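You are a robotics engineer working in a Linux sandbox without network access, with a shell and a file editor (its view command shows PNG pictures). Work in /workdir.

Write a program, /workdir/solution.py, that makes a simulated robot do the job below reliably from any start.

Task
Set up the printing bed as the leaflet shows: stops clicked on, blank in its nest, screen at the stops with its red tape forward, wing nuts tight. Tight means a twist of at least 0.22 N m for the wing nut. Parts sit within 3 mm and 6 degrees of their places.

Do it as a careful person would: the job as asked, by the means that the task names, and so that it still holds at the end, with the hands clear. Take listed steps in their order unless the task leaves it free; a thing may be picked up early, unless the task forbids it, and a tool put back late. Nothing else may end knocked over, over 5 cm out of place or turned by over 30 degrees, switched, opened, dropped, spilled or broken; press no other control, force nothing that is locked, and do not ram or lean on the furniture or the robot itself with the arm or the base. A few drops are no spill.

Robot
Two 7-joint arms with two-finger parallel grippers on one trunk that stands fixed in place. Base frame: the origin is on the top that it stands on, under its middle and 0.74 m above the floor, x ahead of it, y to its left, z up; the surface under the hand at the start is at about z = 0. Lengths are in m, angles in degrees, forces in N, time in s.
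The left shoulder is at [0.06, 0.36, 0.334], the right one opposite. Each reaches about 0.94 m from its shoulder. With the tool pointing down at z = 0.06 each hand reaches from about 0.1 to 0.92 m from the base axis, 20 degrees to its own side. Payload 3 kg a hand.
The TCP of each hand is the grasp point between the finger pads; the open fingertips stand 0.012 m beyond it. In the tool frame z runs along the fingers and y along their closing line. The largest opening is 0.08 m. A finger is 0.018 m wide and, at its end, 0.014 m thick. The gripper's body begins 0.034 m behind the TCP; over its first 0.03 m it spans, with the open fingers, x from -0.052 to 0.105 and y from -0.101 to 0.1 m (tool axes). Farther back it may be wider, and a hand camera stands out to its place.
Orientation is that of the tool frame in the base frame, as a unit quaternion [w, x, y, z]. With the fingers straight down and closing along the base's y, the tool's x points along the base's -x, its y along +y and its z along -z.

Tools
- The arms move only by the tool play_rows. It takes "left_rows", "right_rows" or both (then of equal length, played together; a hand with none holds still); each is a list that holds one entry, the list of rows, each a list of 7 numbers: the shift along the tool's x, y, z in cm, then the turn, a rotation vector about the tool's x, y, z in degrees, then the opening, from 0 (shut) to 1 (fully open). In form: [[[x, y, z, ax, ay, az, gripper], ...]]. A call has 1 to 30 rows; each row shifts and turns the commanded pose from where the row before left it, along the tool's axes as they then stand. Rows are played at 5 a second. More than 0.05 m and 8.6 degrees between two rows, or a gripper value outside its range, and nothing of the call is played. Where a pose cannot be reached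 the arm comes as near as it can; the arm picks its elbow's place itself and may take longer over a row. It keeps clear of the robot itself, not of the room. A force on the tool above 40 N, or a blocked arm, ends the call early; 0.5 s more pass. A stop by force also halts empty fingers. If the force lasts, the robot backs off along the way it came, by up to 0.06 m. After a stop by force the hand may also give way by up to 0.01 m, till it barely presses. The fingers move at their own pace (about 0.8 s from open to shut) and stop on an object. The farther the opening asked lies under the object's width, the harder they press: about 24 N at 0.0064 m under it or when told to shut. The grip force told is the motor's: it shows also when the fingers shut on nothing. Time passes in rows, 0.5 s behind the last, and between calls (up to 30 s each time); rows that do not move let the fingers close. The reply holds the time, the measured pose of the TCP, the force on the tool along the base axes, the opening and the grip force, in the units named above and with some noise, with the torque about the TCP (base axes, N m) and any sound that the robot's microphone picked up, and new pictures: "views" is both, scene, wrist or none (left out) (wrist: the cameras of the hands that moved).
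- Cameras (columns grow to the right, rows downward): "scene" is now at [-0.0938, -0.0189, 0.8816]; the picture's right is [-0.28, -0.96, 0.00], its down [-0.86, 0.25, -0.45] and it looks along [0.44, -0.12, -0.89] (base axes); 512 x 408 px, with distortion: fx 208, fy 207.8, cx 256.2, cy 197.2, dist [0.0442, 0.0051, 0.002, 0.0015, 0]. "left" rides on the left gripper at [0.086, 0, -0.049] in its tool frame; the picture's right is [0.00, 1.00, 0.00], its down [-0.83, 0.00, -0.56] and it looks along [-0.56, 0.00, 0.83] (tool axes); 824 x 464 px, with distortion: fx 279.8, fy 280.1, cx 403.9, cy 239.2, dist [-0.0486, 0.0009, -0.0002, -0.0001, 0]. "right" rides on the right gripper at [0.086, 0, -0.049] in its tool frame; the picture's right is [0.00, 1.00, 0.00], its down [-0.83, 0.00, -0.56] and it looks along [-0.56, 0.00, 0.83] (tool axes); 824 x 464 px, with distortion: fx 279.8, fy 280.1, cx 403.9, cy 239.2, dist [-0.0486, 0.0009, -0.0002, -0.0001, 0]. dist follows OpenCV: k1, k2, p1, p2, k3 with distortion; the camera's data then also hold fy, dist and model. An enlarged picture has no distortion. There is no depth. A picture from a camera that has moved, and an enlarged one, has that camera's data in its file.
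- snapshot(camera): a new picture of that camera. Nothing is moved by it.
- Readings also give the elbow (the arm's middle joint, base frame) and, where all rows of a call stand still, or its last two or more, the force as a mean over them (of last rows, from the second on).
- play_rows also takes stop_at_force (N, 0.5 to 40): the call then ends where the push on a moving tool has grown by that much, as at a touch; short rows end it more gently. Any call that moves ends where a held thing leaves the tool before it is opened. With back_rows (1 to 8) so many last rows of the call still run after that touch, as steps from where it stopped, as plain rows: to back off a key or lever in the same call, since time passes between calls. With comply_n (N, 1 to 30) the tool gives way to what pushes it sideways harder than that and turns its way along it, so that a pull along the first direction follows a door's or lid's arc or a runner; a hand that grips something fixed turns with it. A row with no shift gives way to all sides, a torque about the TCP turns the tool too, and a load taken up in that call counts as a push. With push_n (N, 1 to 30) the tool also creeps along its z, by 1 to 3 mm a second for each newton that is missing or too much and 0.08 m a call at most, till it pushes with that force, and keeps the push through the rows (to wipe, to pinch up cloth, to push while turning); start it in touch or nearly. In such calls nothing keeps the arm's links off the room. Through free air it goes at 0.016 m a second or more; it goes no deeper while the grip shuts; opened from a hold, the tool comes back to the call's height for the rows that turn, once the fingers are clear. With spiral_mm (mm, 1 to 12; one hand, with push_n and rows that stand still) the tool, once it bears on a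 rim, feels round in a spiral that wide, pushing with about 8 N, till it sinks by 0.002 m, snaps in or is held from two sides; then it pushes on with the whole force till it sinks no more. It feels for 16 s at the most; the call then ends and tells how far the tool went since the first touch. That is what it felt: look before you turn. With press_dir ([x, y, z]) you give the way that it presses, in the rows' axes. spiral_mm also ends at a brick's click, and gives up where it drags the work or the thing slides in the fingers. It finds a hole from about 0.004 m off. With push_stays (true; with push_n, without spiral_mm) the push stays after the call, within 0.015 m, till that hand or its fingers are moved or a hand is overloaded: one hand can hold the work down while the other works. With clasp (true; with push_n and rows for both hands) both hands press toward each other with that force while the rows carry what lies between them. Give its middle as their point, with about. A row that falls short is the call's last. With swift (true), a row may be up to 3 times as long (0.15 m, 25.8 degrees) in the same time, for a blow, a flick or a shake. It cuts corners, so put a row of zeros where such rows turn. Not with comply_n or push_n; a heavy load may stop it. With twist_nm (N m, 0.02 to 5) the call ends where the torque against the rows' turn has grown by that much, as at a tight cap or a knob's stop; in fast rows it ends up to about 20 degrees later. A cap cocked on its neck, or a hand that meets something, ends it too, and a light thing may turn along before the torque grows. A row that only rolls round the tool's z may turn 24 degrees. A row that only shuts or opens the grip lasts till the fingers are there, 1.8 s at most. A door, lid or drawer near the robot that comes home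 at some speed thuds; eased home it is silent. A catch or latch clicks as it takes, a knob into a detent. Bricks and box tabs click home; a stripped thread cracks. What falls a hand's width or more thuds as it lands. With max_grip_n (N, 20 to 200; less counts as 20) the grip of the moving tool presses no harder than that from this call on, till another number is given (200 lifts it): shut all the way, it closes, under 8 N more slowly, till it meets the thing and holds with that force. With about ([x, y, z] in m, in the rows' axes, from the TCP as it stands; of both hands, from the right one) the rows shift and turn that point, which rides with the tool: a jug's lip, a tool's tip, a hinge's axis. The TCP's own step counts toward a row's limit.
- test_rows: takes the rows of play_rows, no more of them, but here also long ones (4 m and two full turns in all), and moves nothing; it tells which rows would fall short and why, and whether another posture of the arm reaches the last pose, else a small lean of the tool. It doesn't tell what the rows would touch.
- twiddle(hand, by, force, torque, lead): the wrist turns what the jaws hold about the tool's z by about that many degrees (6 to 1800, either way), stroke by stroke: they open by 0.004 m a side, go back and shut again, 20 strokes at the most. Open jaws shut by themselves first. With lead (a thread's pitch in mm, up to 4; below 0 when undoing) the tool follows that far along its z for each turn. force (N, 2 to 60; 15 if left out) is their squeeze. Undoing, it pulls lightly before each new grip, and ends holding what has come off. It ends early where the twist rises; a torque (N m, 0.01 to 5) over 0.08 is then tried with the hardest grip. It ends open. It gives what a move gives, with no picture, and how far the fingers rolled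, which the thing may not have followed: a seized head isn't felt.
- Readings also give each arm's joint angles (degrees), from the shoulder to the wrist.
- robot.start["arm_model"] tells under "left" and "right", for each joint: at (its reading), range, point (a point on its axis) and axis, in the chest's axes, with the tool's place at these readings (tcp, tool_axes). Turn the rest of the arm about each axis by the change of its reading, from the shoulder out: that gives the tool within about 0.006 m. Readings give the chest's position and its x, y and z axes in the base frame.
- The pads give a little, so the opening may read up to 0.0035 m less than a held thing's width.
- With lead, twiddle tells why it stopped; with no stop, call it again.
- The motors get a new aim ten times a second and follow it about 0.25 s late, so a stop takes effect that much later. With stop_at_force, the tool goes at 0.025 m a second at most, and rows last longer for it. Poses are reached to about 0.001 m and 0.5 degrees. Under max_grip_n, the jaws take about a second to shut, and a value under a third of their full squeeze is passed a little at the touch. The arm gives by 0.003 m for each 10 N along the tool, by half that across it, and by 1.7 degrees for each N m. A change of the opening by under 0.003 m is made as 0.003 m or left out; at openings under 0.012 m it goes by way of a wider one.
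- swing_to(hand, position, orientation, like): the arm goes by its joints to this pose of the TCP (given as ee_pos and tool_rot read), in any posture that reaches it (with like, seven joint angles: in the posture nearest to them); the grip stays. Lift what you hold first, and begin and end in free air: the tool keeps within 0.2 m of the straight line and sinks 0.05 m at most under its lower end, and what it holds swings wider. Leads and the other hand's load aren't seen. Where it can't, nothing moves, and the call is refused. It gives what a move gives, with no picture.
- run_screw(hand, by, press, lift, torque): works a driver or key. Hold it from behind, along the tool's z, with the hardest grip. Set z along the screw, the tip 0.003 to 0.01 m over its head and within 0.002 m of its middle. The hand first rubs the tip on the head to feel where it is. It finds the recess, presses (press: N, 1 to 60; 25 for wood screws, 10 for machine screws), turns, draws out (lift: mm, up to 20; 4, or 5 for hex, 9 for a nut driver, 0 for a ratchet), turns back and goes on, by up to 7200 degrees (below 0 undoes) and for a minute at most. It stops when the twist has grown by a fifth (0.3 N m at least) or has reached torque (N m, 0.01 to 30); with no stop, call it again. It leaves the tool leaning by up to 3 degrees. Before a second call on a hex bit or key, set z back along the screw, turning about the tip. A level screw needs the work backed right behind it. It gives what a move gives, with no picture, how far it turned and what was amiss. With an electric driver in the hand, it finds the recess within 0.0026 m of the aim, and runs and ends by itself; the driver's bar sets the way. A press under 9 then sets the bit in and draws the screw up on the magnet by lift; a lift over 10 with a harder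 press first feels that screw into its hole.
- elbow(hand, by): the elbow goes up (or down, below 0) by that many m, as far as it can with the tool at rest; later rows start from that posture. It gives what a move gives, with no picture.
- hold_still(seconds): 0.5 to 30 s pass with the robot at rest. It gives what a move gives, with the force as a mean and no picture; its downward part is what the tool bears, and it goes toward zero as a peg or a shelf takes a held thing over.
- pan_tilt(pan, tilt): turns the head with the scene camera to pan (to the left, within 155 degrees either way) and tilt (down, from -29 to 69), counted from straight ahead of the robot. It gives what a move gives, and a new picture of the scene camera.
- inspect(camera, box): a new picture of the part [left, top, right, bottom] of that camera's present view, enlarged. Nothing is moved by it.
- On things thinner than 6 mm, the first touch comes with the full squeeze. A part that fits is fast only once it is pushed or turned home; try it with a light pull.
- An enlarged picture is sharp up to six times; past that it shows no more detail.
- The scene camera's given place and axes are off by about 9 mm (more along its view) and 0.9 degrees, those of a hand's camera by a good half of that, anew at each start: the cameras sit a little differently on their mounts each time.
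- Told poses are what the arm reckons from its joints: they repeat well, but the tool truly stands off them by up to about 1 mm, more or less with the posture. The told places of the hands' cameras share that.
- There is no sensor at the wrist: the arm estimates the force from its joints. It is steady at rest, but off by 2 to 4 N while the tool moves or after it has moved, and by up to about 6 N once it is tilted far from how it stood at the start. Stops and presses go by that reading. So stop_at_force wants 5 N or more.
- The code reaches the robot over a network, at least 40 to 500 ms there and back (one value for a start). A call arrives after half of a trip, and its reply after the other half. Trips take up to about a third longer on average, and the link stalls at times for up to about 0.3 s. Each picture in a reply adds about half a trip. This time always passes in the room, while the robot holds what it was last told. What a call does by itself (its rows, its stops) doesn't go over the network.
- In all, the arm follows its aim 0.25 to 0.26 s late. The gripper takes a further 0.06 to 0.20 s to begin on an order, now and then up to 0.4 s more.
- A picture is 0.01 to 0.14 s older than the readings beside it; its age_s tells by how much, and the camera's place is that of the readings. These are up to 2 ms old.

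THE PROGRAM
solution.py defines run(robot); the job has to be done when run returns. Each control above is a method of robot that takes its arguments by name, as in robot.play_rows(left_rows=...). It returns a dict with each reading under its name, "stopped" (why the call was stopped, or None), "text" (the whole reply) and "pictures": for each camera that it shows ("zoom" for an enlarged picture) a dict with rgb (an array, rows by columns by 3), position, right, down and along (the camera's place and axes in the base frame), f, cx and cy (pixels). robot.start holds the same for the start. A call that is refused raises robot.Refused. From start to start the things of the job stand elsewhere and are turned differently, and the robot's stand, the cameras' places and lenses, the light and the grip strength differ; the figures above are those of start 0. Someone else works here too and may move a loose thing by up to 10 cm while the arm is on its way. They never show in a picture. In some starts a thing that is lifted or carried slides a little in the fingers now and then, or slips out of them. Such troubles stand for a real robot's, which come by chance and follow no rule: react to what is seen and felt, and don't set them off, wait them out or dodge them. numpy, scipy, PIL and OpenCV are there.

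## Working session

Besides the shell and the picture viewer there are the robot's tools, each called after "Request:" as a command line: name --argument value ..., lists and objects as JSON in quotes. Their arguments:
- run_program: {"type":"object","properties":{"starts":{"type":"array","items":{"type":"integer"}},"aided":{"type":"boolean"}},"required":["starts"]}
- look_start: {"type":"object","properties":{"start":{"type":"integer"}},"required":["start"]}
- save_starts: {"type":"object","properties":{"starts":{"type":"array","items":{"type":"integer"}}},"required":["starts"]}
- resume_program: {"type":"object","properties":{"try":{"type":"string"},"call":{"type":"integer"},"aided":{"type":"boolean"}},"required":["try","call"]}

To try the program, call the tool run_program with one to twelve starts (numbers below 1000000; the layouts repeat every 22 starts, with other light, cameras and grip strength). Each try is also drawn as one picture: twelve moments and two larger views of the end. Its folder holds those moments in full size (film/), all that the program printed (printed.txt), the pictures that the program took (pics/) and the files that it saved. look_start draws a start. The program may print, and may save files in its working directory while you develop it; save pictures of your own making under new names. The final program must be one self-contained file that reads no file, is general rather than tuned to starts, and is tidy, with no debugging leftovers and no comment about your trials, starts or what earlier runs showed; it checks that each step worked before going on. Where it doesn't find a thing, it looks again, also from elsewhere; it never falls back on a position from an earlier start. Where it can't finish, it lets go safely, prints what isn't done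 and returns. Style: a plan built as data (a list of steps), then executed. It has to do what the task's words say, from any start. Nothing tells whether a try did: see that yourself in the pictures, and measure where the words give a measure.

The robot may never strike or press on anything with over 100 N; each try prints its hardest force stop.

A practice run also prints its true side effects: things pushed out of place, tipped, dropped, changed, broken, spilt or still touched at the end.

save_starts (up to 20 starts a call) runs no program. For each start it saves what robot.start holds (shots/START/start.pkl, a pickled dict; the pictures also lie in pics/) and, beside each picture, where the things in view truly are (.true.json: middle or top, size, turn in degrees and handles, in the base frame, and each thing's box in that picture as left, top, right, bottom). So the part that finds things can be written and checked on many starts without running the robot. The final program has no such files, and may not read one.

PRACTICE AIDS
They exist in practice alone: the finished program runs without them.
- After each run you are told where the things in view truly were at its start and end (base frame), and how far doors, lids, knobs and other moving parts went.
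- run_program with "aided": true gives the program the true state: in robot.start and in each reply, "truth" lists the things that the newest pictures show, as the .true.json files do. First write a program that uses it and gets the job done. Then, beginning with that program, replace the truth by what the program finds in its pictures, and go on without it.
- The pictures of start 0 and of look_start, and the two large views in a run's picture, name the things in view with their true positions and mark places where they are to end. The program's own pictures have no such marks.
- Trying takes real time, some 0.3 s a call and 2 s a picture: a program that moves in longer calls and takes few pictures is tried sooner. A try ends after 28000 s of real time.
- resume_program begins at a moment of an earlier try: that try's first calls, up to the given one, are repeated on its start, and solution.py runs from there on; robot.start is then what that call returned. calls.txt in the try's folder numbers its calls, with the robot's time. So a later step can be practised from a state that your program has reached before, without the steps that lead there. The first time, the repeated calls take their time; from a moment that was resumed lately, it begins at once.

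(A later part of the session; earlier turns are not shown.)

```bash
cd /workdir; cat src/30_view.py src/35_fit.py src/36_find.py
```

```text
# ---------------------------------------------------------------- pictures and edge fitting

def told_pose(picture):
    u, _, v = np.linalg.svd(np.c_[picture["right"], picture["down"], picture["along"]])
    pose = shift(*picture["position"])
    pose[:3, :3] = u @ v
    return pose


class View:
    """A picture with its camera. `fix` is the camera's true seat in its told frame."""

    def __init__(self, picture, fix=np.eye(4), blockers=()):
        self.rgb = cv2.GaussianBlur(np.asarray(picture["rgb"], np.float32), (0, 0), 0.8)
        self.size = np.array(self.rgb.shape[1::-1])
        self.told, self.fix = told_pose(picture), fix
        self.focal = np.array([picture["f"], picture.get("fy", picture["f"])])
        self.centre = np.array([picture["cx"], picture["cy"]]) - 0.5
        self.bend = np.asarray(picture.get("dist", np.zeros(5)), float)
        self.blockers = list(blockers)

    @property
    def pose(self):
        return self.told @ self.fix

    def pixels(self, local):
        """Pixels of points in the camera's frame; far off for what it cannot see."""
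        depth = np.maximum(local[..., 2], 1e-6)
        x, y = local[..., 0] / depth, local[..., 1] / depth
        r2 = np.minimum(x * x + y * y, 5.0)
        k1, k2, p1, p2, k3 = self.bend
        gain = 1 + r2 * (k1 + r2 * (k2 + r2 * k3))
        bent = np.stack([x * gain + 2 * p1 * x * y + p2 * (r2 + 2 * x * x),
                         y * gain + 2 * p2 * x * y + p1 * (r2 + 2 * y * y)], -1)
        return np.where(r2[..., None] < 5.0, bent * self.focal + self.centre, -1e4)

    def project(self, points):
        return self.pixels(moved(inverse(self.pose), points))

    def inside(self, pixels, margin=2):
        return ((pixels >= margin) & (pixels <= self.size - 1 - margin)).all(-1)

    def blocked(self, points, bodies):
        hidden = np.zeros(len(points), bool)
        for shape, pose in bodies:
            back = inverse(pose)
            hidden |= shape.hides(moved(back, points), moved(back, self.pose[:3, 3]))
        return hidden

    def colours(self, pixels):
        grid = pixels.reshape(len(pixels), -1, 2).astype(np.float32)
        taken = cv2.remap(self.rgb, grid, None, cv2.INTER_LINEAR, borderMode=cv2.BORDER_REPLICATE)
        return taken.reshape(*pixels.shape[:-1], 3)

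    def scale(self, points):
        """Pixels per metre at these points."""
        return self.focal[0] / np.maximum(moved(inverse(self.pose), points)[..., 2], 0.03)


class Edges:
    """Where a shape's edges should show in a view, and where they do show."""

    STEP = 0.5

    def __init__(self, view, shape, pose, reach, others=()):
        self.view = view
        scale = view.scale(pose[:3, 3])
        self.grain = max(1.0, scale * 0.2 * MM)
        points, along = shape.outline(moved(inverse(pose), view.pose[:3, 3]), 4 / scale)
        pixels = view.project(moved(pose, points))
        nearness = np.maximum(view.scale(moved(pose, points)) / scale, 1)
        reach = np.clip(reach * scale * nearness, 2.0, 40.0)[:, None]
        keep = view.inside(pixels, reach + 2)
        keep[keep] = ~view.blocked(moved(pose, points[keep]), view.blockers)
        self.possible = keep.sum()
        keep[keep] = ~view.blocked(moved(pose, points[keep]), others)
        self.points, self.nearness, pixels = points[keep], nearness[keep], pixels[keep]
        tangent = view.project(moved(pose, self.points + along[keep] * 1e-4)) - pixels
        tangent /= np.linalg.norm(tangent, axis=1, keepdims=True) + 1e-12
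        self.normal = tangent[:, ::-1] * [1, -1]
        self.found, self.strength, self.off = pixels, np.zeros(len(pixels)), np.zeros(len(pixels))
        if len(pixels):
            self.search(pixels, tangent, reach[keep])

    def search(self, pixels, tangent, reach):
        span = np.arange(-reach.max() - 1.5, reach.max() + 1.51, self.STEP)
        line = pixels[:, None] + span[:, None] * self.normal[:, None]
        profile = sum(self.view.colours(line + k * tangent[:, None]) for k in (-1.5, 0, 1.5)) / 3
        slope = np.linalg.norm(profile[:, 4:] - profile[:, :-4], axis=2)
        level = profile.mean((1, 2))[:, None] + 30
        slope, span = slope / level, span[2:-2]
        peak = (slope[:, 1:-1] >= np.maximum(slope[:, :-2], slope[:, 2:])) & (np.abs(span[1:-1]) < reach + 0.1)
        merit = peak * np.sqrt(slope[:, 1:-1]) * np.exp(-0.5 * (span[1:-1] / (0.7 * reach)) ** 2)
        best, row = merit.argmax(1) + 1, np.arange(len(pixels))
        before, top, after = slope[row, best - 1], slope[row, best], slope[row, best + 1]
        fine = np.clip(0.5 * (before - after) / (before - 2 * top + after - 1e-9), -0.5, 0.5)
        self.off = span[best] + fine * self.STEP
        self.found = pixels + self.off[:, None] * self.normal
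        self.strength = np.clip((top - 0.04) / 0.16, 0, 1) * (merit.max(1) > 0)

    def misses(self, pose, fix=None):
        camera = self.view.pose if fix is None else self.view.told @ fix
        pixels = self.view.pixels(moved(inverse(camera) @ pose, self.points))
        return ((pixels - self.found) * self.normal).sum(1)


def robust_step(misses, strength, start, spread, width):
    """Least squares that ignores outliers and keeps each unknown within about its spread."""
    free = np.flatnonzero(spread > 0)
    values = start.copy()
    base = misses(values)
    probes = np.eye(len(values))[free] * 1e-5
    slopes = np.stack([(misses(values + p) - base) / 1e-5 for p in probes], 1)
    step = np.zeros(len(free))
    for loosen in (3, 2, 1, 1, 1):
        weight = strength / (1 + ((base + slopes @ step) / (width * loosen)) ** 2) ** 2 / 4
        normal = slopes.T @ (slopes * weight[:, None]) + np.diag(spread[free] ** -2.0)
        step = -np.linalg.solve(normal, slopes.T @ (weight * base) + start[free] / spread[free] ** 2)
    values[free] += step
    return values


ON_BENCH = np.array([0.02, 0.02, 0, 0, 0, 0.5])


class Fit:
    """A shape's pose, drawn to the edges in some views. It may move about `frame` by `spread`.

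    `quality` tells how well its edges show, and `bared` the share of them that the others leave in sight.
    """

    def __init__(self, views, shape, pose, spread=ON_BENCH, reaches=(5, 3, 1.5, 0.8), frame=None, others=()):
        frame = shift(*pose[:3, 3]) if frame is None else frame
        within, values = inverse(frame) @ pose, np.zeros(6)
        self.pose, self.quality, self.bared = pose, 0.0, 0.0
        for reach in reaches:
            edges = [Edges(view, shape, self.pose, reach * MM, others) for view in views]
            strength = np.concatenate([e.strength for e in edges])
            if len(strength) < 8:
                return

            def misses(step):
                return np.concatenate([e.misses(frame @ nudge(step) @ within) / e.grain for e in edges])

            width = max(0.8, 0.6 * reach) * np.concatenate([e.nearness for e in edges])
            values = robust_step(misses, strength, values, spread, width)
            self.pose = frame @ nudge(values) @ within
        self.bared = len(strength) / sum(e.possible for e in edges)
        self.quality = float(np.mean(strength * np.exp(-0.5 * (misses(values) / 0.8) ** 2)))


def calibrate(views, bed, doubt):
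    """The bed's pose and the camera's true seat that together explain views from several sides, and how well."""
    spread = np.r_[doubt, doubt, 0.0003, 0.002, 0.002, 5 * doubt, [0.005] * 3, [0.012] * 3]

    def descend(values):
        for reach in (8, 6, 4, 2.5, 1.5, 1, 1):
            for view in views:
                view.fix = nudge(values[6:])
            edges = [Edges(view, BED, bed @ nudge(values[:6]), reach * MM) for view in views]

            def misses(step):
                return np.concatenate([e.misses(bed @ nudge(step[:6]), nudge(step[6:])) for e in edges])

            strength = np.concatenate([e.strength for e in edges])
            values = robust_step(misses, strength, values, spread, max(0.7, 0.6 * reach))
        return float(np.mean(strength * np.exp(-0.5 * (misses(values) / 0.8) ** 2))), values

    best = descend(np.zeros(12))
    for values in np.random.default_rng(0).normal(0, 1, (16, 12)) * np.minimum(spread, 0.03) * 0.5:
        if best[0] < 0.66:
            best = max(best, descend(values + best[1]), key=operator.itemgetter(0))
    quality, values = max(best, descend(best[1]), key=operator.itemgetter(0))
    return bed @ nudge(values[:6]), nudge(values[6:]), quality


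# ---------------------------------------------------------------- finding things by their colour

CELL = 2 * MM
QUALITY = operator.attrgetter("quality")
SURE = 0.4


def ramp(values, low, high):
    return np.clip((values - low) / (high - low), 0, 1)


def tones(rgb):
    """Warmth, greenness and lightness, as logarithms."""
    red, green, blue = np.moveaxis(np.log(rgb + 8), -1, 0)
    return np.stack([(red - blue) / 2, green - (red + blue) / 2, green], -1)


def bench_tone(view):
    pixels = tones(view.rgb[::4, ::4]).reshape(-1, 3)
    warmth = np.percentile(pixels[:, 0], 80)
    return np.median(pixels[np.abs(pixels[:, 0] - warmth) < 0.09], 0)


def evidence(colour, tone):
    """How well tones, taken against the bench's, suit a colour."""
    warm, green, light = np.moveaxis(tone, -1, 0)
    grey = ramp(warm, -0.1, -0.2) * ramp(warm, -0.54, -0.44)
    return {
        "plate": lambda: grey * ramp(green, 0.015, 0.045) * ramp(light, -0.6, -0.3),
        "blue": lambda: ramp(warm, -0.42, -0.54),
        "white": lambda: grey * ramp(light, 0.25, 0.5) * ramp(green, 0.07, 0.04),
        "black": lambda: grey * ramp(light, 0.1, -0.15) * ramp(green, 0.06, 0.03),
        "orange": lambda: ramp(warm, 0.05, 0.13) * ramp(green, -0.25, -0.15),
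        "metal": lambda: ramp(warm, -0.06, -0.16) * ramp(warm, -0.5, -0.42) * ramp(np.abs(green), 0.06, 0.035),
        "bench": lambda: ramp(np.abs(warm), 0.11, 0.07) * ramp(np.abs(green), 0.07, 0.045),
    }[colour]()


def ground(area, cell, z):
    """A level grid of points (x by y by 3) over the area x0, x1, y0, y1."""
    x, y = np.meshgrid(np.arange(*area[:2], cell), np.arange(*area[2:], cell), indexing="ij")
    return np.stack([x, y, np.full_like(x, z)], -1)


def covered(view, bodies, margin):
    """The part of the picture that these bodies take up."""
    mask = np.zeros(view.rgb.shape[:2], np.uint8)
    for shape, pose in bodies:
        for solid in shape.solids:
            pixels = view.project(moved(pose, solid.corners))
            pixels = pixels[(np.abs(pixels) < 5000).all(1)]
            if len(pixels) > 2:
                cv2.fillConvexPoly(mask, cv2.convexHull(pixels.round().astype(np.int32)), 1)
    return cv2.dilate(mask, np.ones((2 * margin + 1,) * 2, np.uint8))


def from_above(view, points, known):
    """The tones at the points, taken against the bench's, and which points show beside the known bodies."""
    pixels = view.project(points)
    shown = view.inside(pixels)
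    column, row = np.where(shown[..., None], pixels, 0).round().astype(int).transpose(2, 0, 1)
    shown &= covered(view, [*view.blockers, *known], 4)[row, column] == 0
    return tones(view.colours(pixels)) - bench_tone(view), shown


def stencil(kind, yaw):
    """Weights over the kind's patch of colour and over a band round it."""
    length, width = np.array(kind.patch[:2]) * MM
    reach = np.ceil((np.hypot(length, width) + 20 * MM) / CELL) * CELL
    points = moved(turn(Z, -yaw), ground((-reach, reach + CELL / 2) * 2, CELL, 0))
    x, y = points[..., 0], points[..., 1]
    beyond = np.hypot(x, y) - length if length == width else np.maximum(np.abs(x) - length, np.abs(y) - width)
    inner, outer = beyond < 0, (beyond > 9 * MM) & (beyond < 18 * MM)
    if kind is BEDS:
        rail = (np.abs(x) < 105 * MM) & (np.abs(y - 76 * MM) < 18 * MM)
        inner, outer = inner & ~rail & ((np.abs(x) > 105 * MM) | (y < 40 * MM)), outer | rail
    return np.float32(inner / inner.sum()), np.float32(outer / outer.sum())


def sightings(view, kind, area, least, known=()):
    """Places in the area, best first, where the view shows a patch like this kind's: score, point, yaw."""
    points = ground(area, CELL, kind.patch[2] * MM)
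    tone, shown = from_above(view, points, known)
    shade = np.float32(evidence(kind.colour, tone) * shown)
    stray = np.float32(shade + 0.35 * (1 - ramp(tone[..., 0], -0.15, -0.08) * shown))
    step = 360 if kind.patch[0] == kind.patch[1] else 7.5 if kind.patch[0] > 50 else 15
    yaws = np.arange(0, kind.lies[0].period or 360, step)
    scores = np.array([cv2.filter2D(shade, -1, inner) - cv2.filter2D(stray, -1, outer)
                       for inner, outer in (stencil(kind, yaw) for yaw in yaws)])
    best, found = ndimage.gaussian_filter(scores.max(0), 0.7), []
    while best.max() > least and len(found) < 8:
        place = np.unravel_index(best.argmax(), best.shape)
        found.append((best[place], points[place], yaws[scores[:, place[0], place[1]].argmax()]))
        best[np.linalg.norm(points - points[place], axis=2) < (min(kind.patch[:2]) + 12) * MM] = -1
    return found


def settle(views, thing, reaches, others=(), give=0.0):
    """The thing, drawn to its edges while it stays on its support, or seems to within about `give`."""
    spread = np.array([0.02, 0.02, give, 0, 0, 0.5 if thing.lie.period else 0])
    fit = Fit(views, thing.kind.shape, thing.pose, spread, reaches, thing.base, others)
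    sunk = (thing.pose - fit.pose)[2, 3]
    quality = fit.quality * min(1, fit.bared / 0.7) * ramp(abs(sunk), 4 * MM, 2 * MM)
    return Thing(thing.kind, thing.lie, raised(fit.pose, sunk) @ inverse(thing.lie.pose), quality)


def as_known(found, known):
    """A thing as it was found; a stop that rests much as it did keeps what was known about its ends."""
    if known.lie is STOP_ON_HEAD or known.lie is STOP_ON_SIDE:
        for yaw in (0, 180):
            twin = Thing(known.kind, known.lie, found.frame @ turn(Z, yaw), found.quality)
            axis = twin.pose[:3, 2]
            if abs(axis @ found.pose[:3, 2]) > 0.9 and axis @ known.pose[:3, 2] > 0.5:
                return twin
    return found


def leaning(view, thing, tilt, reaches, others):
    """The thing, tilted and drawn to its edges, with its lowest corner kept on the support."""
    shape, middle = thing.kind.shape, shift(*thing.corners.mean(0)) @ turn(Z, yaw_of(thing.frame))
    spread = np.array([0.02, 0.02, 0.005, 0.3, 0.3, 0.5])
    pose = Fit([view], shape, middle @ tilt @ inverse(middle) @ thing.pose, spread, reaches, middle, others).pose
    corners = moved(pose, shape.corners)
    low = corners[corners[:, 2].argmin()]
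    sight = low - view.pose[:3, 3]
    pose = shift(*sight * (thing.base[2, 3] - low[2]) / sight[2]) @ pose
    rests = [(lie, pose @ turn(Z, yaw) @ inverse(lie.pose)) for lie in thing.kind.lies for yaw in (0, 180)]
    lie, frame = max(rests, key=lambda rest: rest[1][2, 2])
    return settle([view], Thing(thing.kind, lie, frame), (1.5, 0.8), others)


def leeway(thing, others):
    """For points all over the thing, how far off the nearest of the other bodies stands up."""
    points = moved(thing.pose, skin(thing.kind.shape.solids, 8 * MM))
    points[:, 2] = np.maximum(points[:, 2], thing.base[2, 3] + 1.5 * MM)
    room = Room(list(others))
    tops = room.halves[:, 2] - room.backs[:, 2, 3]
    return room.to_boxes(points, tops > thing.base[2, 3] + 1 * MM).min(1, initial=1.0)


def marking(view, thing, others):
    """How well the mark shows that tells a thing from its half-turned twin: the heel hole, or the red of the tape."""
    if thing.kind is STRAPS:
        return Fit([view], STRAP_HEEL, thing.pose, np.full(6, 1e-4), (0.6,), others=others).quality
    points = moved(thing.pose, TAPE)
    pixels = view.project(points)
    shown = view.inside(pixels) & ~view.blocked(points, [*view.blockers, *others])
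    return float(np.sum(-0.15 - tones(view.colours(pixels))[shown, 1]) / (shown.sum() + 3))


def oriented(view, thing, others=()):
    """Of a thing and its half-turned twin, the one whose mark shows."""
    if thing.kind is not STRAPS and thing.kind is not SCREENS:
        return thing
    twin = Thing(thing.kind, thing.lie, thing.frame @ turn(Z, 180), thing.quality)
    return max(thing, twin, key=lambda guess: marking(view, guess, others))


def recognise(view, kind, frames, others=()):
    """The best way in which a thing of this kind, resting at about one of the frames, explains the view."""
    guesses = []
    for frame, lie in itertools.product(frames, kind.lies):
        yaws = range(0, lie.period or 1, 30) if kind.patch[0] == kind.patch[1] else [0]
        guesses += [Thing(kind, lie, frame @ turn(Z, yaw)) for yaw in yaws]
    size = max(kind.patch[:2]) / 10
    rough, fine = (4 + size, 3 + size / 2, 2.5), (3, 2, 1.2, 0.8)
    guesses = sorted((settle([view], guess, rough, others) for guess in guesses), key=QUALITY)[-4:]
    guesses = [settle([view], guess, fine, others) for guess in guesses]
    best = max(guesses, key=QUALITY)
    hopped = [settle([view], Thing(kind, best.lie, best.frame @ hop), (5, *fine), others) for hop in kind.hops[1:]]
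    best = max([best, *hopped], key=QUALITY)
    if best.quality < kind.sure + 0.15 and leeway(best, others).min() < 12 * MM:
        tilts = [turn(axis, degrees) for axis in (X, Y) for degrees in (-28, -12, 12, 28)]
        rivals = (leaning(view, guess, tilt, rough + fine, others) for guess in guesses for tilt in tilts)
        rivals = [rival for rival in rivals if rival.quality > best.quality + 0.08]
        best = max([best, *(rival for rival in rivals if leeway(rival, others).min() < 3 * MM)], key=QUALITY)
    return oriented(view, best, others)


class Land:
    """The bench as the views show it: its walls, and a bound on the height of whatever else stands on it."""

    AREA, CELL = (-0.2, 1.1, -1.2, 1.4), 0.01

    def __init__(self, views, known):
        points = ground(self.AREA, self.CELL, 0)
        bare = seen = np.zeros(points.shape[:2], bool)
        for view in views:
            tone, shown = from_above(view, points, known)
            bare, seen = bare | shown & (evidence("bench", tone) > 0.3), seen | shown
        square = np.ones((3, 3), bool)
        bare = ndimage.binary_opening(ndimage.binary_closing(bare), square)
        labels, _ = ndimage.label(bare | ~seen & ndimage.binary_fill_holes(seen))
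        bare &= labels == np.bincount(labels[bare]).argmax()
        x, y = points[bare].T[:2] / MM
        (right, left), front = np.percentile(y, [0.1, 99.9]), x.max()
        self.walls = Shape([box(-300, 1500, left, left + 500, 0, 1500), box(-300, 1500, right - 500, right, 0, 1500),
                            box(front, front + 500, -1500, 1500, 0, 1500)])
        taken = ndimage.binary_opening(seen & ~bare & (points[..., 0] > 0.25), square)
        broad = ndimage.binary_opening(taken, np.ones((12, 12), bool))
        broad = ndimage.binary_dilation(ndimage.binary_dilation(broad, square, 4, taken), square[:1])
        sloping = np.minimum(2 * self.CELL * np.cumsum(np.maximum.accumulate(broad, 0), 0), 0.28)
        height = np.maximum(0.03 * (taken & ~ndimage.binary_dilation(broad, square)), sloping)
        levels = np.arange(0, 0.46, self.CELL)
        self.field = self.CELL * (ndimage.distance_transform_edt(levels >= height[..., None]) - 0.7)

    def gaps(self, points):
        cells = (points - [*self.AREA[::2], 0]) / self.CELL
        return ndimage.map_coordinates(self.field, np.moveaxis(cells, -1, 0), order=1, mode="nearest")
```

```bash
cd /workdir; cat src/40_arm.py src/50_plan.py
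```

```text
# ---------------------------------------------------------------- the arms

class Trouble(Exception):
    """Something did not go as planned; the step is to be taken up afresh."""


class GiveUp(Exception):
    """The job cannot be finished."""


class Chain:
    """An arm's kinematics, for many postures at once."""

    def __init__(self, model, chest):
        self.zero = np.radians(model["at"])
        self.low, self.high = np.radians(model["range"]).T
        self.points = moved(chest, model["point"])
        self.axes = np.array(model["axis"]) @ chest[:3, :3].T
        self.axes /= np.linalg.norm(self.axes, axis=1, keepdims=True)
        self.tool = shift(*moved(chest, model["tcp"]))
        self.tool[:3, :3] = Rotation.from_matrix(chest[:3, :3] @ np.array(model["tool_axes"]).T).as_matrix()

    def forward(self, joints):
        pose = np.tile(np.eye(4), (len(joints), 1, 1))
        points, axes = [], []
        for k, (point, axis) in enumerate(zip(self.points, self.axes)):
            points.append(pose[:, :3, :3] @ point + pose[:, :3, 3])
            axes.append(pose[:, :3, :3] @ axis)
            angle, cross = (joints[:, k] - self.zero[k])[:, None, None], np.cross(np.eye(3), axis)
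            link = np.tile(np.eye(4), (len(joints), 1, 1))
            link[:, :3, :3] += np.sin(angle) * cross + (1 - np.cos(angle)) * (cross @ cross)
            link[:, :3, 3] = point - link[:, :3, :3] @ point
            pose = pose @ link
        return pose @ self.tool, np.stack(points, 1), np.stack(axes, 1)

    def solve(self, goals, joints, rounds, pull=0.0):
        """Postures near the given ones that reach the goals, and which of them do."""
        margin = np.radians(3)
        for k in range(rounds + 1):
            tool, points, axes = self.forward(joints)
            twist = Rotation.from_matrix(goals[:, :3, :3] @ tool[:, :3, :3].transpose(0, 2, 1)).as_rotvec()
            error = np.c_[goals[:, :3, 3] - tool[:, :3, 3], 0.3 * twist]
            if k == rounds:
                return joints, np.linalg.norm(error, axis=1) < 1.5 * MM
            rates = np.concatenate([np.cross(axes, tool[:, None, :3, 3] - points), 0.3 * axes], 2)
            wish = -joints * [0, 0, 1, 0, 1, 0, 0] * pull * (k < rounds - 5)
            error -= np.einsum("nji,nj->ni", rates, wish)
            gains = np.linalg.solve(rates.transpose(0, 2, 1) @ rates + 4e-4 * np.eye(6), error[..., None])
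            step = wish + (rates @ gains)[..., 0]
            step *= np.minimum(1, 0.5 / (np.abs(step).max(1, keepdims=True) + 1e-9))
            joints = np.clip(joints + step, self.low + margin, self.high - margin)

    def rolled(self, goals, joints):
        """The postures with the last joint alone turned toward the goals."""
        tool, _, axes = self.forward(joints)
        twist = Rotation.from_matrix(goals[:, :3, :3] @ tool[:, :3, :3].transpose(0, 2, 1)).as_rotvec()
        return joints + (twist * axes[:, 6]).sum(1)[:, None] * np.eye(7)[6]

    def seeds(self, goals):
        """Postures to begin from for each goal: elbow up or out to either side, wrist wound either way or flipped."""
        reach = goals[:, :3, 3] - 0.2 * goals[:, :3, 2] - self.points[0]
        heading = np.degrees(np.arctan2(reach[:, 1], reach[:, 0])) * self.axes[0, 2]
        arms = [[-0.7 * swivel, lean, swivel, 135, 0.5 * swivel, 55]
                for swivel, lean in ((0, 0), (-35, 0), (35, 0), (-75, 30), (75, 30), (-75, -50), (75, -50))]
        arms += [[-40 * side, 0, 65 * side, 160, 150 * side, -20] for side in SIDES]
        kinds = np.array([[*joints, roll] for joints in arms for roll in (-150, -45, 60)])
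        return np.radians(kinds + heading[:, None, None] * np.eye(7)[0])

    def strain(self, joints):
        """A cost for joints near their ends, for twisted links and for a tightly folded elbow."""
        room = np.minimum(joints - self.low, self.high - joints)
        twisted = 0.25 * (joints[:, [2, 4]] ** 2).sum(1) + 4 * (np.abs(joints[:, 4]) > np.radians(105))
        folded = 2 * np.exp((np.degrees(joints[:, 3]) - 160) / 5)
        return 3 * np.exp(-room / np.radians(8)).sum(1) + twisted + folded

    def balls(self, joints):
        """Centres and radii of balls that cover the arm: the first seven its pedestal."""
        tool, points, axes = self.forward(joints)
        shoulder, upper, elbow, wrist, flange = (points[:, k] for k in (0, 2, 3, 4, 6))
        fore = axes[:, 4] * np.sign(((wrist - elbow) * axes[:, 4]).sum(1))[:, None]
        along = tool[:, :3, 2]
        balls = [(shoulder - [0, 0, drop], r) for drop, r in ((0.3, 0.08), (0.23, 0.07), (0.15, 0.065), (0.07, 0.07))]
        balls += [(shoulder + axes[:, 1] * side, 0.065) for side in (-0.065, 0, 0.065)]
        balls += [(shoulder + (upper - shoulder) * k, 0.062) for k in (0.35, 0.65, 0.95)]
        balls += [(elbow + axes[:, 3] * side, 0.065) for side in (-0.05, 0.05)]
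        balls += [(wrist - fore * back, 0.068) for back in (0.3, 0.2, 0.1)]
        balls += [(wrist, 0.075), (flange - along * 0.13, 0.055), (flange - along * 0.04, 0.06)]
        return np.stack([b for b, _ in balls], 1), np.array([r for _, r in balls])


class Arm:
    """`pose` is where the tool was last read, `aim` where it was last sent."""

    def __init__(self, robot, name):
        start = robot.start
        self.robot, self.name, self.heard = robot, name, ""
        chest = shift(*start["chest position"])
        chest[:3, :3] = np.array(start["chest axes"]).T
        self.chain = Chain(start["arm_model"][name], chest)
        self.read(start)
        self.aim, self.opening = self.pose, self.width
        self.lens = start["pictures"][name]
        self.mount, self.fix = inverse(self.pose) @ told_pose(self.lens), np.eye(4)
        self.home = tool_at((0.38, self.chain.points[0, 1], 0.6), 0, 20)
        seed = self.chain.seeds(self.home[None])[:, 1]
        self.home_joints = self.chain.solve(self.home[None], seed, 40, pull=0.05)[0][0]

    def read(self, reply):
        w, x, y, z = reply[f"{self.name}_tool_rot"]
        self.pose = shift(*reply[f"{self.name}_ee_pos"])
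        self.pose[:3, :3] = Rotation.from_quat([x, y, z, w]).as_matrix()
        self.joints = np.radians(reply[f"{self.name}_joint angles"])
        self.width = reply[f"{self.name}_gripper_width"]
        self.force, self.twist = np.array(reply[f"{self.name}_wrist_force"]), reply[f"{self.name}_wrist_torque"][2]
        self.heard += "".join(line for line in reply["text"].splitlines() if line.startswith("heard"))
        return reply

    def row(self, step=np.eye(4), opening=None):
        values = step_of(step)
        opening = self.opening if opening is None else opening
        return [*(values[:3] * 100).tolist(), *np.degrees(values[3:]).tolist(), float(np.clip(opening / 0.08, 0, 1))]

    def line(self, start, goal, stride=0.04, degrees=8.0):
        """Rows that lead straight from one pose to another."""
        distance, angle = apart(start, goal)
        count = max(1, int(np.ceil(max(distance / stride, angle / degrees))))
        whole = step_of(inverse(start) @ goal)
        poses = [nudge(whole * k / count) for k in range(count + 1)]
        return [self.row(inverse(a) @ b) for a, b in zip(poses, poses[1:])]

    def roll(self, degrees, lead=0.0):
        """Rows that turn the tool about its z, and follow a thread with this lead."""
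        count = int(abs(degrees) / 22) + 1
        return [self.row(shift(z=lead * degrees / 360 / count) @ turn(Z, degrees / count))] * count

    def follow(self, reply, aim):
        """Takes in the reply to a move toward this aim."""
        self.read(reply)
        self.aim = self.pose if reply["stopped"] else aim
        if "left the tool" in (reply["stopped"] or ""):
            raise Trouble(f"the {self.name} hand has lost its hold")
        return reply

    def play(self, rows, **options):
        for k in range(0, len(rows), 30):
            aim = self.aim
            for row in rows[k:k + 30]:
                aim = aim @ nudge(np.r_[np.array(row[:3]) / 100, np.radians(row[3:6])])
            reply = self.robot.play_rows(**{f"{self.name}_rows": [rows[k:k + 30]]}, views="none", **options)
            if self.follow(reply, aim)["stopped"]:
                break
        return reply

    def move(self, goal, stride=0.04, **options):
        return self.play(self.line(self.aim, goal, stride), **options)

    def creep(self, goal, **options):
        """A short move that allows for how far the tool stands off its aim."""
        return self.move(goal @ inverse(self.pose) @ self.aim, 0.01, **options)

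    def reach(self, goal, stride=0.04):
        """A move that has to arrive."""
        self.move(goal, stride)
        distance, angle = apart(self.pose, goal)
        if distance > 4 * MM or angle > 3:
            self.aim = self.pose
            raise Trouble(f"the {self.name} hand was held up")

    def ease(self, goal):
        """A move in small steps that ends where the tool falls behind; returns whether it got there."""
        way = (goal - self.aim)[:3, 3]
        way /= np.linalg.norm(way) + 1e-9
        for row in self.line(self.aim, goal, 2 * MM):
            if self.play([row])["stopped"] or (self.aim - self.pose)[:3, 3] @ way > 2 * MM:
                return False
        return True

    def skim(self, height):
        """Sinks toward this height, and lifts off again whatever the fingertips have come to bear on."""
        bias = (self.aim - self.pose)[2, 3]
        self.move(raised(self.aim, height - self.pose[2, 3]), 0.6 * MM)
        self.move(raised(self.aim, (self.pose - self.aim)[2, 3] + bias + 0.5 * MM))

    def feel(self):
        """Feels round for the way down under a part that bears on a rim, and pushes the part in lightly."""
        self.play([self.row()] * 2, push_n=8, spiral_mm=3, press_dir=(-self.aim[2, :3]).tolist())
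        self.aim = self.pose

    def let_go(self, opening):
        """Takes any push or pull off the part, then opens the jaws."""
        self.move(raised(self.aim, (self.pose - self.aim)[2, 3]), 2 * MM)
        self.grip(opening)

    def grip(self, opening):
        self.opening = opening
        return self.play([self.row()] * 2)

    def rest(self, seconds=0.5):
        return self.read(self.robot.hold_still(seconds=seconds))

    def reaches(self, poses):
        rows = [self.row(inverse(a) @ b) for a, b in zip([self.aim, *poses], poses)]
        return "short" not in self.robot.test_rows(**{f"{self.name}_rows": [rows]})["text"]

    def swing(self, goal, joints):
        """One swing by the joints; returns whether the robot took it on."""
        x, y, z, w = Rotation.from_matrix(goal[:3, :3]).as_quat().tolist()
        try:
            reply = self.robot.swing_to(hand=self.name, position=goal[:3, 3].tolist(), orientation=[w, x, y, z],
                                        like=np.degrees(joints).tolist())
        except self.robot.Refused:
            return False
        if self.follow(reply, goal)["stopped"]:
            raise Trouble(f"the {self.name} arm was stopped on its way")
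        return True

    def glide(self, start, end, goal=None):
        """Goes from one posture to another, in swings so short that the robot picks no way round of its own."""
        tools = self.chain.forward(np.linspace(start, end, 13))[0]
        goal, points = tools[-1] if goal is None else goal, tools[:, :3, 3]
        stray = np.linalg.norm(points - np.linspace(points[0], points[-1], 13), axis=1).max()
        sink = points[[0, -1], 2].min() - points[:, 2].min()
        if stray < 0.15 and sink < 0.04 and self.swing(goal, end):
            return
        if np.abs(end - start).max() < np.radians(20):
            return self.reach(goal)
        self.glide(start, (start + end) / 2)
        self.glide((start + end) / 2, end, goal)

    def facing(self, point, distance, yaw, pitch):
        """The tool's pose in which the camera looks at the point from about this distance."""
        tool = tool_at((0, 0, 0), yaw, pitch)
        camera = tool @ self.mount
        tool = shift(*point - distance * camera[:3, 2] - camera[:3, 3]) @ tool
        return raised(tool, max(0, 0.17 - tool[2, 3]))

    def view(self, picture):
        """The picture with the tool's pose at its taking; the fingers hide what is behind them."""
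        view = View(picture, self.fix)
        view.tool = view.told @ inverse(self.mount)
        view.blockers = [(Shape(hand_shape(max(self.width - 2 * MM, 0)).solids[:6]), view.tool)]
        return view

    def look(self):
        return self.view(self.robot.snapshot(camera=self.name)["pictures"][self.name])

    def look_at(self, points):
        """An enlarged picture of these points."""
        lens = View(self.lens)
        pixels = lens.pixels(moved(inverse(self.pose @ self.mount @ self.fix), points))
        low, high = np.clip(pixels.min(0) - 10, 0, lens.size), np.clip(pixels.max(0) + 10, 0, lens.size)
        span = max(*((high - low) / lens.size), 1 / 5) * lens.size
        if span[0] > 0.8 * lens.size[0]:
            return self.look()
        corner = np.clip((low + high - span) / 2, 0, lens.size - span)
        frame = np.r_[corner, corner + span].astype(int).tolist()
        return self.view(self.robot.inspect(camera=self.name, box=frame)["pictures"]["zoom"])


# ---------------------------------------------------------------- choosing postures

MAST = np.array([[-0.005, 0, z] for z in np.arange(0.02, 0.9, 0.06)])
PILLARS = np.array([[0.06, 0.36, 0.101], [0.06, -0.36, 0.101], [-0.005, 0, 0.036]])  # x, y, radius kept clear


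class Room:
    """All that the hands and arms have to keep clear of: the bench, boxes round known bodies, and the rest."""

    def __init__(self, bodies, land=None):
        self.land = land
        backs, halves = [inverse(shift(z=-0.5))], [[3, 3, 0.5]]
        for shape, pose in bodies + ([(land.walls, np.eye(4))] if land else []):
            for solid in shape.solids:
                low, high = solid.corners.min(0), solid.corners.max(0)
                backs.append(inverse(pose @ shift(*(low + high) / 2)))
                halves.append((high - low) / 2)
        self.backs, self.halves = np.array(backs), np.array(halves)

    def gaps(self, points):
        """Each point's distance from the nearest thing."""
        low, high = points.reshape(-1, 3).min(0), points.reshape(-1, 3).max(0)
        near = self.to_boxes((low + high) / 2, slice(None)) < np.linalg.norm(high - low) / 2 + 0.15
        near[0] = True
        gaps = self.to_boxes(points, near).min(-1)
        return np.minimum(gaps, self.land.gaps(points)) if self.land else gaps

    def to_boxes(self, points, chosen):
        backs = self.backs[chosen]
        local = points @ backs[:, :3, :3].reshape(-1, 3).T + backs[:, :3, 3].ravel()
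        beyond = np.abs(local.reshape(*points.shape[:-1], -1, 3)) - self.halves[chosen]
        return np.linalg.norm(np.maximum(beyond, 0), axis=-1) + np.minimum(beyond.max(-1), 0)


def skin(solids, spacing):
    """Points on the faces of these solids' bounding boxes."""
    points = []
    for solid in solids:
        low, high = solid.corners.min(0), solid.corners.max(0)
        grid = np.array(list(itertools.product(*(np.linspace(a, b, int((b - a) / spacing) + 2)
                                                 for a, b in zip(low, high)))))
        points.append(grid[(np.isclose(grid, low) | np.isclose(grid, high)).any(1)])
    return np.vstack(points)


@functools.lru_cache(maxsize=None)
def hand_skin(opening):
    solids = hand_shape(opening).solids
    return skin(solids[:4], 6 * MM), skin(solids[4:], 14 * MM)


def crowding(gaps, least, fade):
    """A cost that grows as the gaps close, and is endless under the least one."""
    return np.where(gaps < least, np.inf, np.exp(-np.maximum(gaps - least, 0) / fade))


def carried(poses, points):
    return points @ poses[:, :3, :3].transpose(0, 2, 1) + poses[:, None, :3, 3]


def to_pillars(points):
    return (np.linalg.norm(points[..., None, :2] - PILLARS[:, :2], axis=-1) - PILLARS[:, 2]).min()


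def hand_cost(room, pose, opening):
    """How near the hand comes to things and the robot; the fingertips may all but touch what they stand over."""
    fingers, body = (moved(pose, points) for points in hand_skin(opening))
    to_robot = min(to_pillars(pose[:3, 3]) - 25 * MM, to_pillars(fingers), to_pillars(body))
    fingers[:, 2] = np.maximum(fingers[:, 2] + 0.5 * MM, fingers[:, 2].min() + 0.8 * MM)
    return float(2 * crowding(room.gaps(fingers).min(), 0.3 * MM, 3 * MM)
                 + 3 * crowding(room.gaps(body).min(), 3 * MM, 8 * MM)
                 + 5 * crowding(to_robot, -1 * MM, 6 * MM))


def arm_gaps(arm, other, room, joints):
    """How far these postures stay beyond a safe distance from the rest of the robot, the arm itself and the room."""
    centres, radii = arm.chain.balls(joints)
    tool = arm.chain.forward(joints)[0]
    hand = carried(tool, np.array([[0, -75, -65], [0, 0, -65], [0, 75, -65], [90, 0, -68], [0, 0, -5]]) * MM)
    parts, sizes = np.concatenate([centres[:, 7:], hand], 1), np.r_[radii[7:], 0.04, 0.045, 0.04, 0.03, 0.025]
    far_centres, far_radii = other.chain.balls(other.home_joints[None])
    fixed = np.vstack([far_centres[0], MAST, moved(other.home, [0, 0, -0.05])])
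    fixed_sizes = np.r_[far_radii[:7], far_radii[7:] + 0.03, np.full(len(MAST), 0.045), 0.14]
    to_robot = np.linalg.norm(parts[:, :, None] - fixed, axis=3) - sizes[:, None] - fixed_sizes
    to_self = np.linalg.norm(parts[:, 8:, None] - centres[:, None, :9], axis=3) - sizes[8:, None] - radii[:9]
    to_room = room.gaps(centres[:, 7:]) - radii[7:] - np.r_[[0.04] * 6, [0.01] * 5]
    return np.c_[to_robot.min((1, 2)), to_self.min((1, 2)), to_room.min(1)]


def arm_cost(arm, other, room, joints):
    return arm.chain.strain(joints) + 3 * crowding(arm_gaps(arm, other, room, joints), 0, 0.015).sum(1)


def postures(arm, other, room, paths):
    """For each path of poses, the cost of the best way to follow it and the posture to begin in."""
    seeds = arm.chain.seeds(paths[:, -1])
    count = seeds.shape[1]
    goals = np.repeat(paths, count, 0)
    joints, fine = arm.chain.solve(goals[:, -1], seeds.reshape(-1, 7), 25, pull=0.02)
    cost = np.where(fine, 0.0, np.inf)
    for k in reversed(range(paths.shape[1])):
        live = np.flatnonzero(np.isfinite(cost))
        if len(live):
            joints[live], fine = arm.chain.solve(goals[live, k], arm.chain.rolled(goals[live, k], joints[live]), 6)
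            here = np.where(fine, arm_cost(arm, other, room, joints[live]), np.inf)
            cost[live] = np.maximum(cost[live], here)
    cost = (cost + 0.05 * np.abs(joints - arm.joints).max(1)).reshape(-1, count)
    return cost.min(1), joints.reshape(-1, count, 7)[np.arange(len(paths)), cost.argmin(1)]


def route(arm, other, room, end, load):
    """The postures to pass from the present one to the end, so that the arm, the hand and the load stay clear."""
    tips = np.array([[0, y, 12] for y in range(-54, 55, 18)]) * MM
    points = np.vstack([hand_skin(0.08)[1][::5], tips, *load])

    def gaps(joints):
        to_room = room.gaps(carried(arm.chain.forward(joints)[0], points)).min() / 2 - 0.022
        return np.r_[arm_gaps(arm, other, room, joints).min(0), to_room]

    def shortfall(stops):
        return max((least - gaps(np.linspace(a, b, 30))).max() for a, b in zip(stops, stops[1:]))

    ends = np.array([arm.joints, end])
    least, highs = np.minimum(gaps(ends), 0) - 1 * MM, arm.chain.forward(ends)[0]
    highs[:, 2, 3] = np.maximum(highs[:, 2, 3], 0.4)
    (up, over), home = arm.chain.solve(highs, ends, 15)[0], arm.home_joints
    aside = (home + ends.sum(0)) / 3 + np.random.default_rng(0).normal(0, 0.5, (60, 7))
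    vias = [[], [up], [over], [home], [up, over], [up, home], [home, over], [up, home, over]]
    vias += [[joints] for joints in np.clip(aside, arm.chain.low + 0.1, arm.chain.high - 0.1)]
    routes = [[arm.joints, *via, end] for via in vias]
    best = next((stops for stops in routes if shortfall(stops) <= 0), None) or min(routes, key=shortfall)
    if shortfall(best) > 0.012:
        raise Trouble(f"the {arm.name} arm finds no clear way")
    return best
```

```bash
cd /workdir; cat src/60_crew.py 
```

```text
# ---------------------------------------------------------------- moving about and keeping track

def hover(pose, height=0.14):
    """Above a pose, and a little back along the fingers if these lean."""
    back = Z - 0.5 * pose[:3, 2]
    return shift(*back / back[2] * height) @ pose


def approach(pose, gap=0.04):
    """The way to a pose from free air."""
    return [hover(raised(pose, gap), 0.1), raised(pose, gap), pose]


def around(point, radius):
    return point[0] - radius, point[0] + radius, point[1] - radius, point[1] + radius


class Bench:
    """The two arms and what is known of the bench."""

    def __init__(self, robot):
        self.arms = [Arm(robot, "left"), Arm(robot, "right")]
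        self.skilled = []
        self.bed, self.built, self.land = None, BED, None
        self.loose, self.mounted, self.fixed = [], [], []
        self.overviews, self.met, self.shunned, self.hunches = [], [], [], []

    def other(self, arm):
        return self.arms[arm is self.arms[0]]

    def parts(self, but=()):
        bed = [] if self.bed is None else [(self.built, self.bed)]
        return bed + [(thing.kind.shape, thing.pose) for thing in self.loose if thing not in but]

    def bodies(self, but=()):
        return self.parts(but) + self.fixed

    def room(self, but=()):
        return Room(self.bodies(but), self.land)

    def rate(self, arm, paths, openings, but=()):
        """The cost of each path, which begins in free air, and the posture to begin it in."""
        room, paths = self.room(but), np.array(paths)
        cost = np.array([max(hand_cost(room, pose, opening) for pose in path[min(1, len(path) - 1):])
                         for path, opening in zip(paths, np.broadcast_to(openings, len(paths)))])
        joints, live = np.zeros((len(paths), 7)), np.isfinite(cost)
        if live.any():
            strain, joints[live] = postures(arm, self.other(arm), room, paths[live])
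            cost[live] += strain
        failures = np.array([sum(hand is arm and np.all(np.less(apart(pose, path[-1]), (0.02, 12)))
                                 for hand, pose in self.shunned) for path in paths])
        return cost + np.where(failures > 2, np.inf, 4 * failures), joints

    def best_path(self, paths, opening, but=(), arms=None):
        """The cost, the first posture, the path and the arm of the best way to follow one of the paths."""
        rated = [(*entry, arm) for arm in arms or self.skilled
                 for entry in zip(*self.rate(arm, paths, opening, but), paths)]
        return min(rated, key=operator.itemgetter(0))

    def rise(self, arm):
        """Straight up out of the work, then on into free air."""
        missing = 0.17 - arm.aim[2, 3]
        if missing > 0.02:
            first = raised(arm.aim, min(0.04, missing / 2))
            arm.play(arm.line(arm.aim, first, 0.02) + arm.line(first, hover(first, 0.17 - first[2, 3])))

    def go(self, arm, pose, joints, load=()):
        """Out of the work, and through free air to a pose."""
        self.rise(arm)
        stops = route(arm, self.other(arm), self.room(), joints, load)
        for start, end in zip(stops, stops[1:]):
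            arm.glide(start, end, pose if end is stops[-1] else None)

    def park(self, arm):
        if apart(arm.aim, arm.home)[0] > 0.01:
            self.go(arm, arm.home, arm.home_joints)

    def travel(self, arm, pose, joints, load=()):
        self.park(self.other(arm))
        self.go(arm, pose, joints, load)

    def come_over(self, arm, path, joints, load=()):
        """To the beginning of a path, making sure that the rest of it is in reach."""
        self.shunned.append((arm, path[-1]))
        self.travel(arm, path[0], joints, load)
        if not arm.reaches(path[1:]):
            raise Trouble(f"the {arm.name} hand would fall short")
        self.shunned.pop()

    def visit(self, arms, poses):
        """Takes whichever arm suits best to the pose that suits it best; returns that arm or None."""
        cost, joints, (pose,), arm = self.best_path([[pose] for pose in poses], 0.08, arms=arms)
        try:
            if np.isfinite(cost):
                self.travel(arm, pose, joints)
                arm.rest()
                return arm
        except Trouble:
            pass
        return None

    # ---- the bed

    def spot_bed(self, view, area):
        for _, point, yaw in sightings(view, BEDS, area, 0.3)[:3]:
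            guess = flat(point[0], point[1], yaw) @ at(0, -12, 0)
            fit = Fit([view], self.built, guess, reaches=(16, 12, 8, 5, 3, 2))
            if fit.quality > BEDS.sure:
                self.bed = fit.pose
                return True
        return False

    def find_bed(self):
        area = (0.05, 0.75, -1.0, 1.0)
        for arm in self.arms:
            self.park(arm)
        if any(self.spot_bed(arm.look(), area) for arm in self.arms):
            return
        for y in (0, 0.45, -0.45):
            arm = self.visit(self.arms, [tool_at((0.36, y, 0.45), 0, 20)])
            if arm and self.spot_bed(arm.look(), area):
                return
        raise Trouble("the bed is not to be seen")

    def learn_camera(self, arm):
        """Looks at the bed from several sides, to learn how the camera truly sits on this hand."""
        views, mounts, middle = [], [], moved(self.bed, [0, 0.012, 0.03])
        for yaw, pitch, distance in ((0, 34, 0.27), (-70, -8, 0.24), (0, -8, 0.22), (70, -8, 0.24), (170, 20, 0.22)):
            if self.visit([arm], [arm.facing(middle, distance, yaw + swerve, pitch) for swerve in (0, -25, 25)]):
                views.append(arm.look())
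                mounts.append(step_of(inverse(arm.pose @ arm.mount) @ views[-1].told))
        if len(views) >= 2:
            bed, fix, quality = calibrate(views, self.bed, 1.5 * MM if self.skilled else 20 * MM)
            if quality > 0.45:
                arm.mount, arm.fix = arm.mount @ nudge(np.mean(mounts, 0)), fix
                self.bed = flat(*bed[:2, 3], yaw_of(bed))
                self.skilled.append(arm)

    def refit_bed(self, views, others=()):
        """The bed's pose as these views show it, for it is loose; as last seen, if the other bodies hide it."""
        others, spread = [*others, *self.bodies()[1:]], np.array([0.01, 0.01, 0.001, 0.004, 0.004, 0.1])
        fits = [Fit(views, self.built, self.bed, spread, reaches, others=others)
                for reaches in ((4, 2.5, 1.2, 0.7), (10, 6, 4, 2.5, 1.2, 0.7))]
        fit = max(fits, key=QUALITY)
        if min(fit.bared, fits[0].bared) < 0.07:
            return self.bed
        if fit.quality < 0.3:
            return None
        self.bed = flat(*fit.pose[:2, 3], yaw_of(fit.pose))
        return fit.pose

    # ---- the loose parts

    def supports(self, view, kind, point, yaw):
        """Frames on the known surfaces that would bear a thing which shows at the point."""
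        room, eye, frames = Room(self.bodies()), view.pose[:3, 3], []
        feet = np.array([[a * kind.patch[0], b * kind.patch[1], 0] for a in (0, -1, 1) for b in (0, -1, 1)]) * MM
        for level in (0, BLOCK, PLATE, PLATE + 5, PADS + 1, RAIL + 0.5, RAIL + 10.7):
            x, y, _ = eye + (point - eye) * (eye[2] - (level + kind.patch[2]) * MM) / (eye[2] - point[2])
            frame = flat(x, y, yaw, level * MM)
            under, over = room.gaps(moved(frame, [feet - 1 * MM * Z, feet + 2 * MM * Z]))
            if ((under < 0.6 * MM) & (over > 0)).any() or kind is BLANKS and level == BLOCK:
                frames.append(frame)
        return [frame for frame in frames if to_pillars(frame[:3, 3]) > -5 * MM]

    def close_look(self, arm, thing):
        size = np.hypot(*thing.kind.patch[:2]) * MM + 12 * MM
        return arm.look_at(np.vstack([moved(thing.base, circle(0, 0, 0, size, 8)), thing.corners]))

    def spares(self, kind):
        return [thing for thing in self.loose if thing.kind is kind]

    def places(self, kind):
        """Where the known parts of this kind are, loose or on the bed."""
        return ([thing.pose for thing in self.spares(kind)]
                + [self.bed @ seat for other, seat in self.mounted if other is kind])

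    def is_known(self, kind, frame):
        return any(np.linalg.norm((pose - frame)[:2, 3]) < 15 * MM for pose in self.places(kind))

    def scan(self, arm, kinds, area, least):
        """Adds the parts of these kinds that the arm's camera shows in the area."""
        view = arm.look()
        for kind in kinds:
            for _, point, yaw in sightings(view, kind, area, least, self.parts()[least < 0.4:])[:6]:
                frames = self.supports(view, kind, point, yaw)
                if len(self.places(kind)) == kind.number or not frames or self.is_known(kind, frames[0]):
                    continue
                close = self.close_look(arm, Thing(kind, kind.lies[0], frames[0]))
                thing = recognise(close, kind, frames, self.bodies())
                sunken = self.built.holds(moved(inverse(self.bed), thing.corners), 1.5 * MM).mean() > 0.1
                if sunken or self.is_known(kind, thing.frame):
                    continue
                if thing.quality > (kind.sure if least > 0.1 else SURE):
                    self.loose.append(thing)
                    self.met.append((kind.shape, thing.pose))
                elif thing.quality > 0.2:
                    self.hunches.append(thing)
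        return view

    def lookouts(self, wide):
        """Poses that overlook the bench round the bed."""
        middle = self.bed[1, 3]
        stands = [(0.35, middle + side, 0.38, 0) for side in (0.28, 0, -0.3)]
        if wide:
            stands += [(0.3, middle + side, 0.3, yaw)
                       for side, yaw in ((0.2, 180), (-0.25, 180), (-0.5, 0), (0.42, 0))]
        return [[tool_at(stand[:3], stand[3] + swerve, 22) for swerve in (0, -20, 20)] for stand in stands]

    def search_area(self):
        return 0.0, 0.72, self.bed[1, 3] - 0.66, self.bed[1, 3] + 0.62

    def survey(self):
        for _ in range(3):
            if not self.skilled:
                self.find_bed()
                for arm in sorted(self.arms, key=lambda arm: abs(arm.home[1, 3] - self.bed[1, 3])):
                    self.learn_camera(arm)
        if not self.skilled:
            raise GiveUp("neither camera shows the bed well")
        self.met.append((BED, self.bed))
        for poses in self.lookouts(wide=False):
            arm = self.visit(self.skilled, poses)
            if arm:
                self.overviews.append(self.scan(arm, PARTS, self.search_area(), 0.5))
        self.land = Land(self.overviews, self.met)

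    def searches(self, kind, near):
        """Poses to look from, the area to look over, and how choosy to be; hunches get a look from right above."""
        for least, wide in ((0.5, False), (0.2, True), (0.07, True)):
            for poses in sorted(self.lookouts(wide), key=lambda poses: abs(poses[0][1, 3] - near[1])):
                yield poses, self.search_area(), least
            points = []
            for hunch in sorted(self.hunches, key=QUALITY, reverse=True):
                if hunch.kind is kind and all(np.linalg.norm(hunch.pose[:3, 3] - point) > 0.03 for point in points):
                    points.append(hunch.pose[:3, 3])
            for point in points[:3]:
                poses = [self.skilled[0].facing(point, 0.25, yaw, 30) for yaw in ROUND]
                yield poses, around(point, 0.04 + max(kind.patch) * MM), min(least, 0.2)
            self.hunches = []

    def seek(self, kind, near):
        """Looks for one more part of this kind, first round the given point."""
        known = len(self.spares(kind))
        for poses, area, least in self.searches(kind, near):
            arm = self.visit(self.skilled, poses)
            if arm:
                self.scan(arm, [kind], area, least)
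            if len(self.spares(kind)) > known:
                break
        self.land, self.hunches = Land(self.overviews, self.met), []
```

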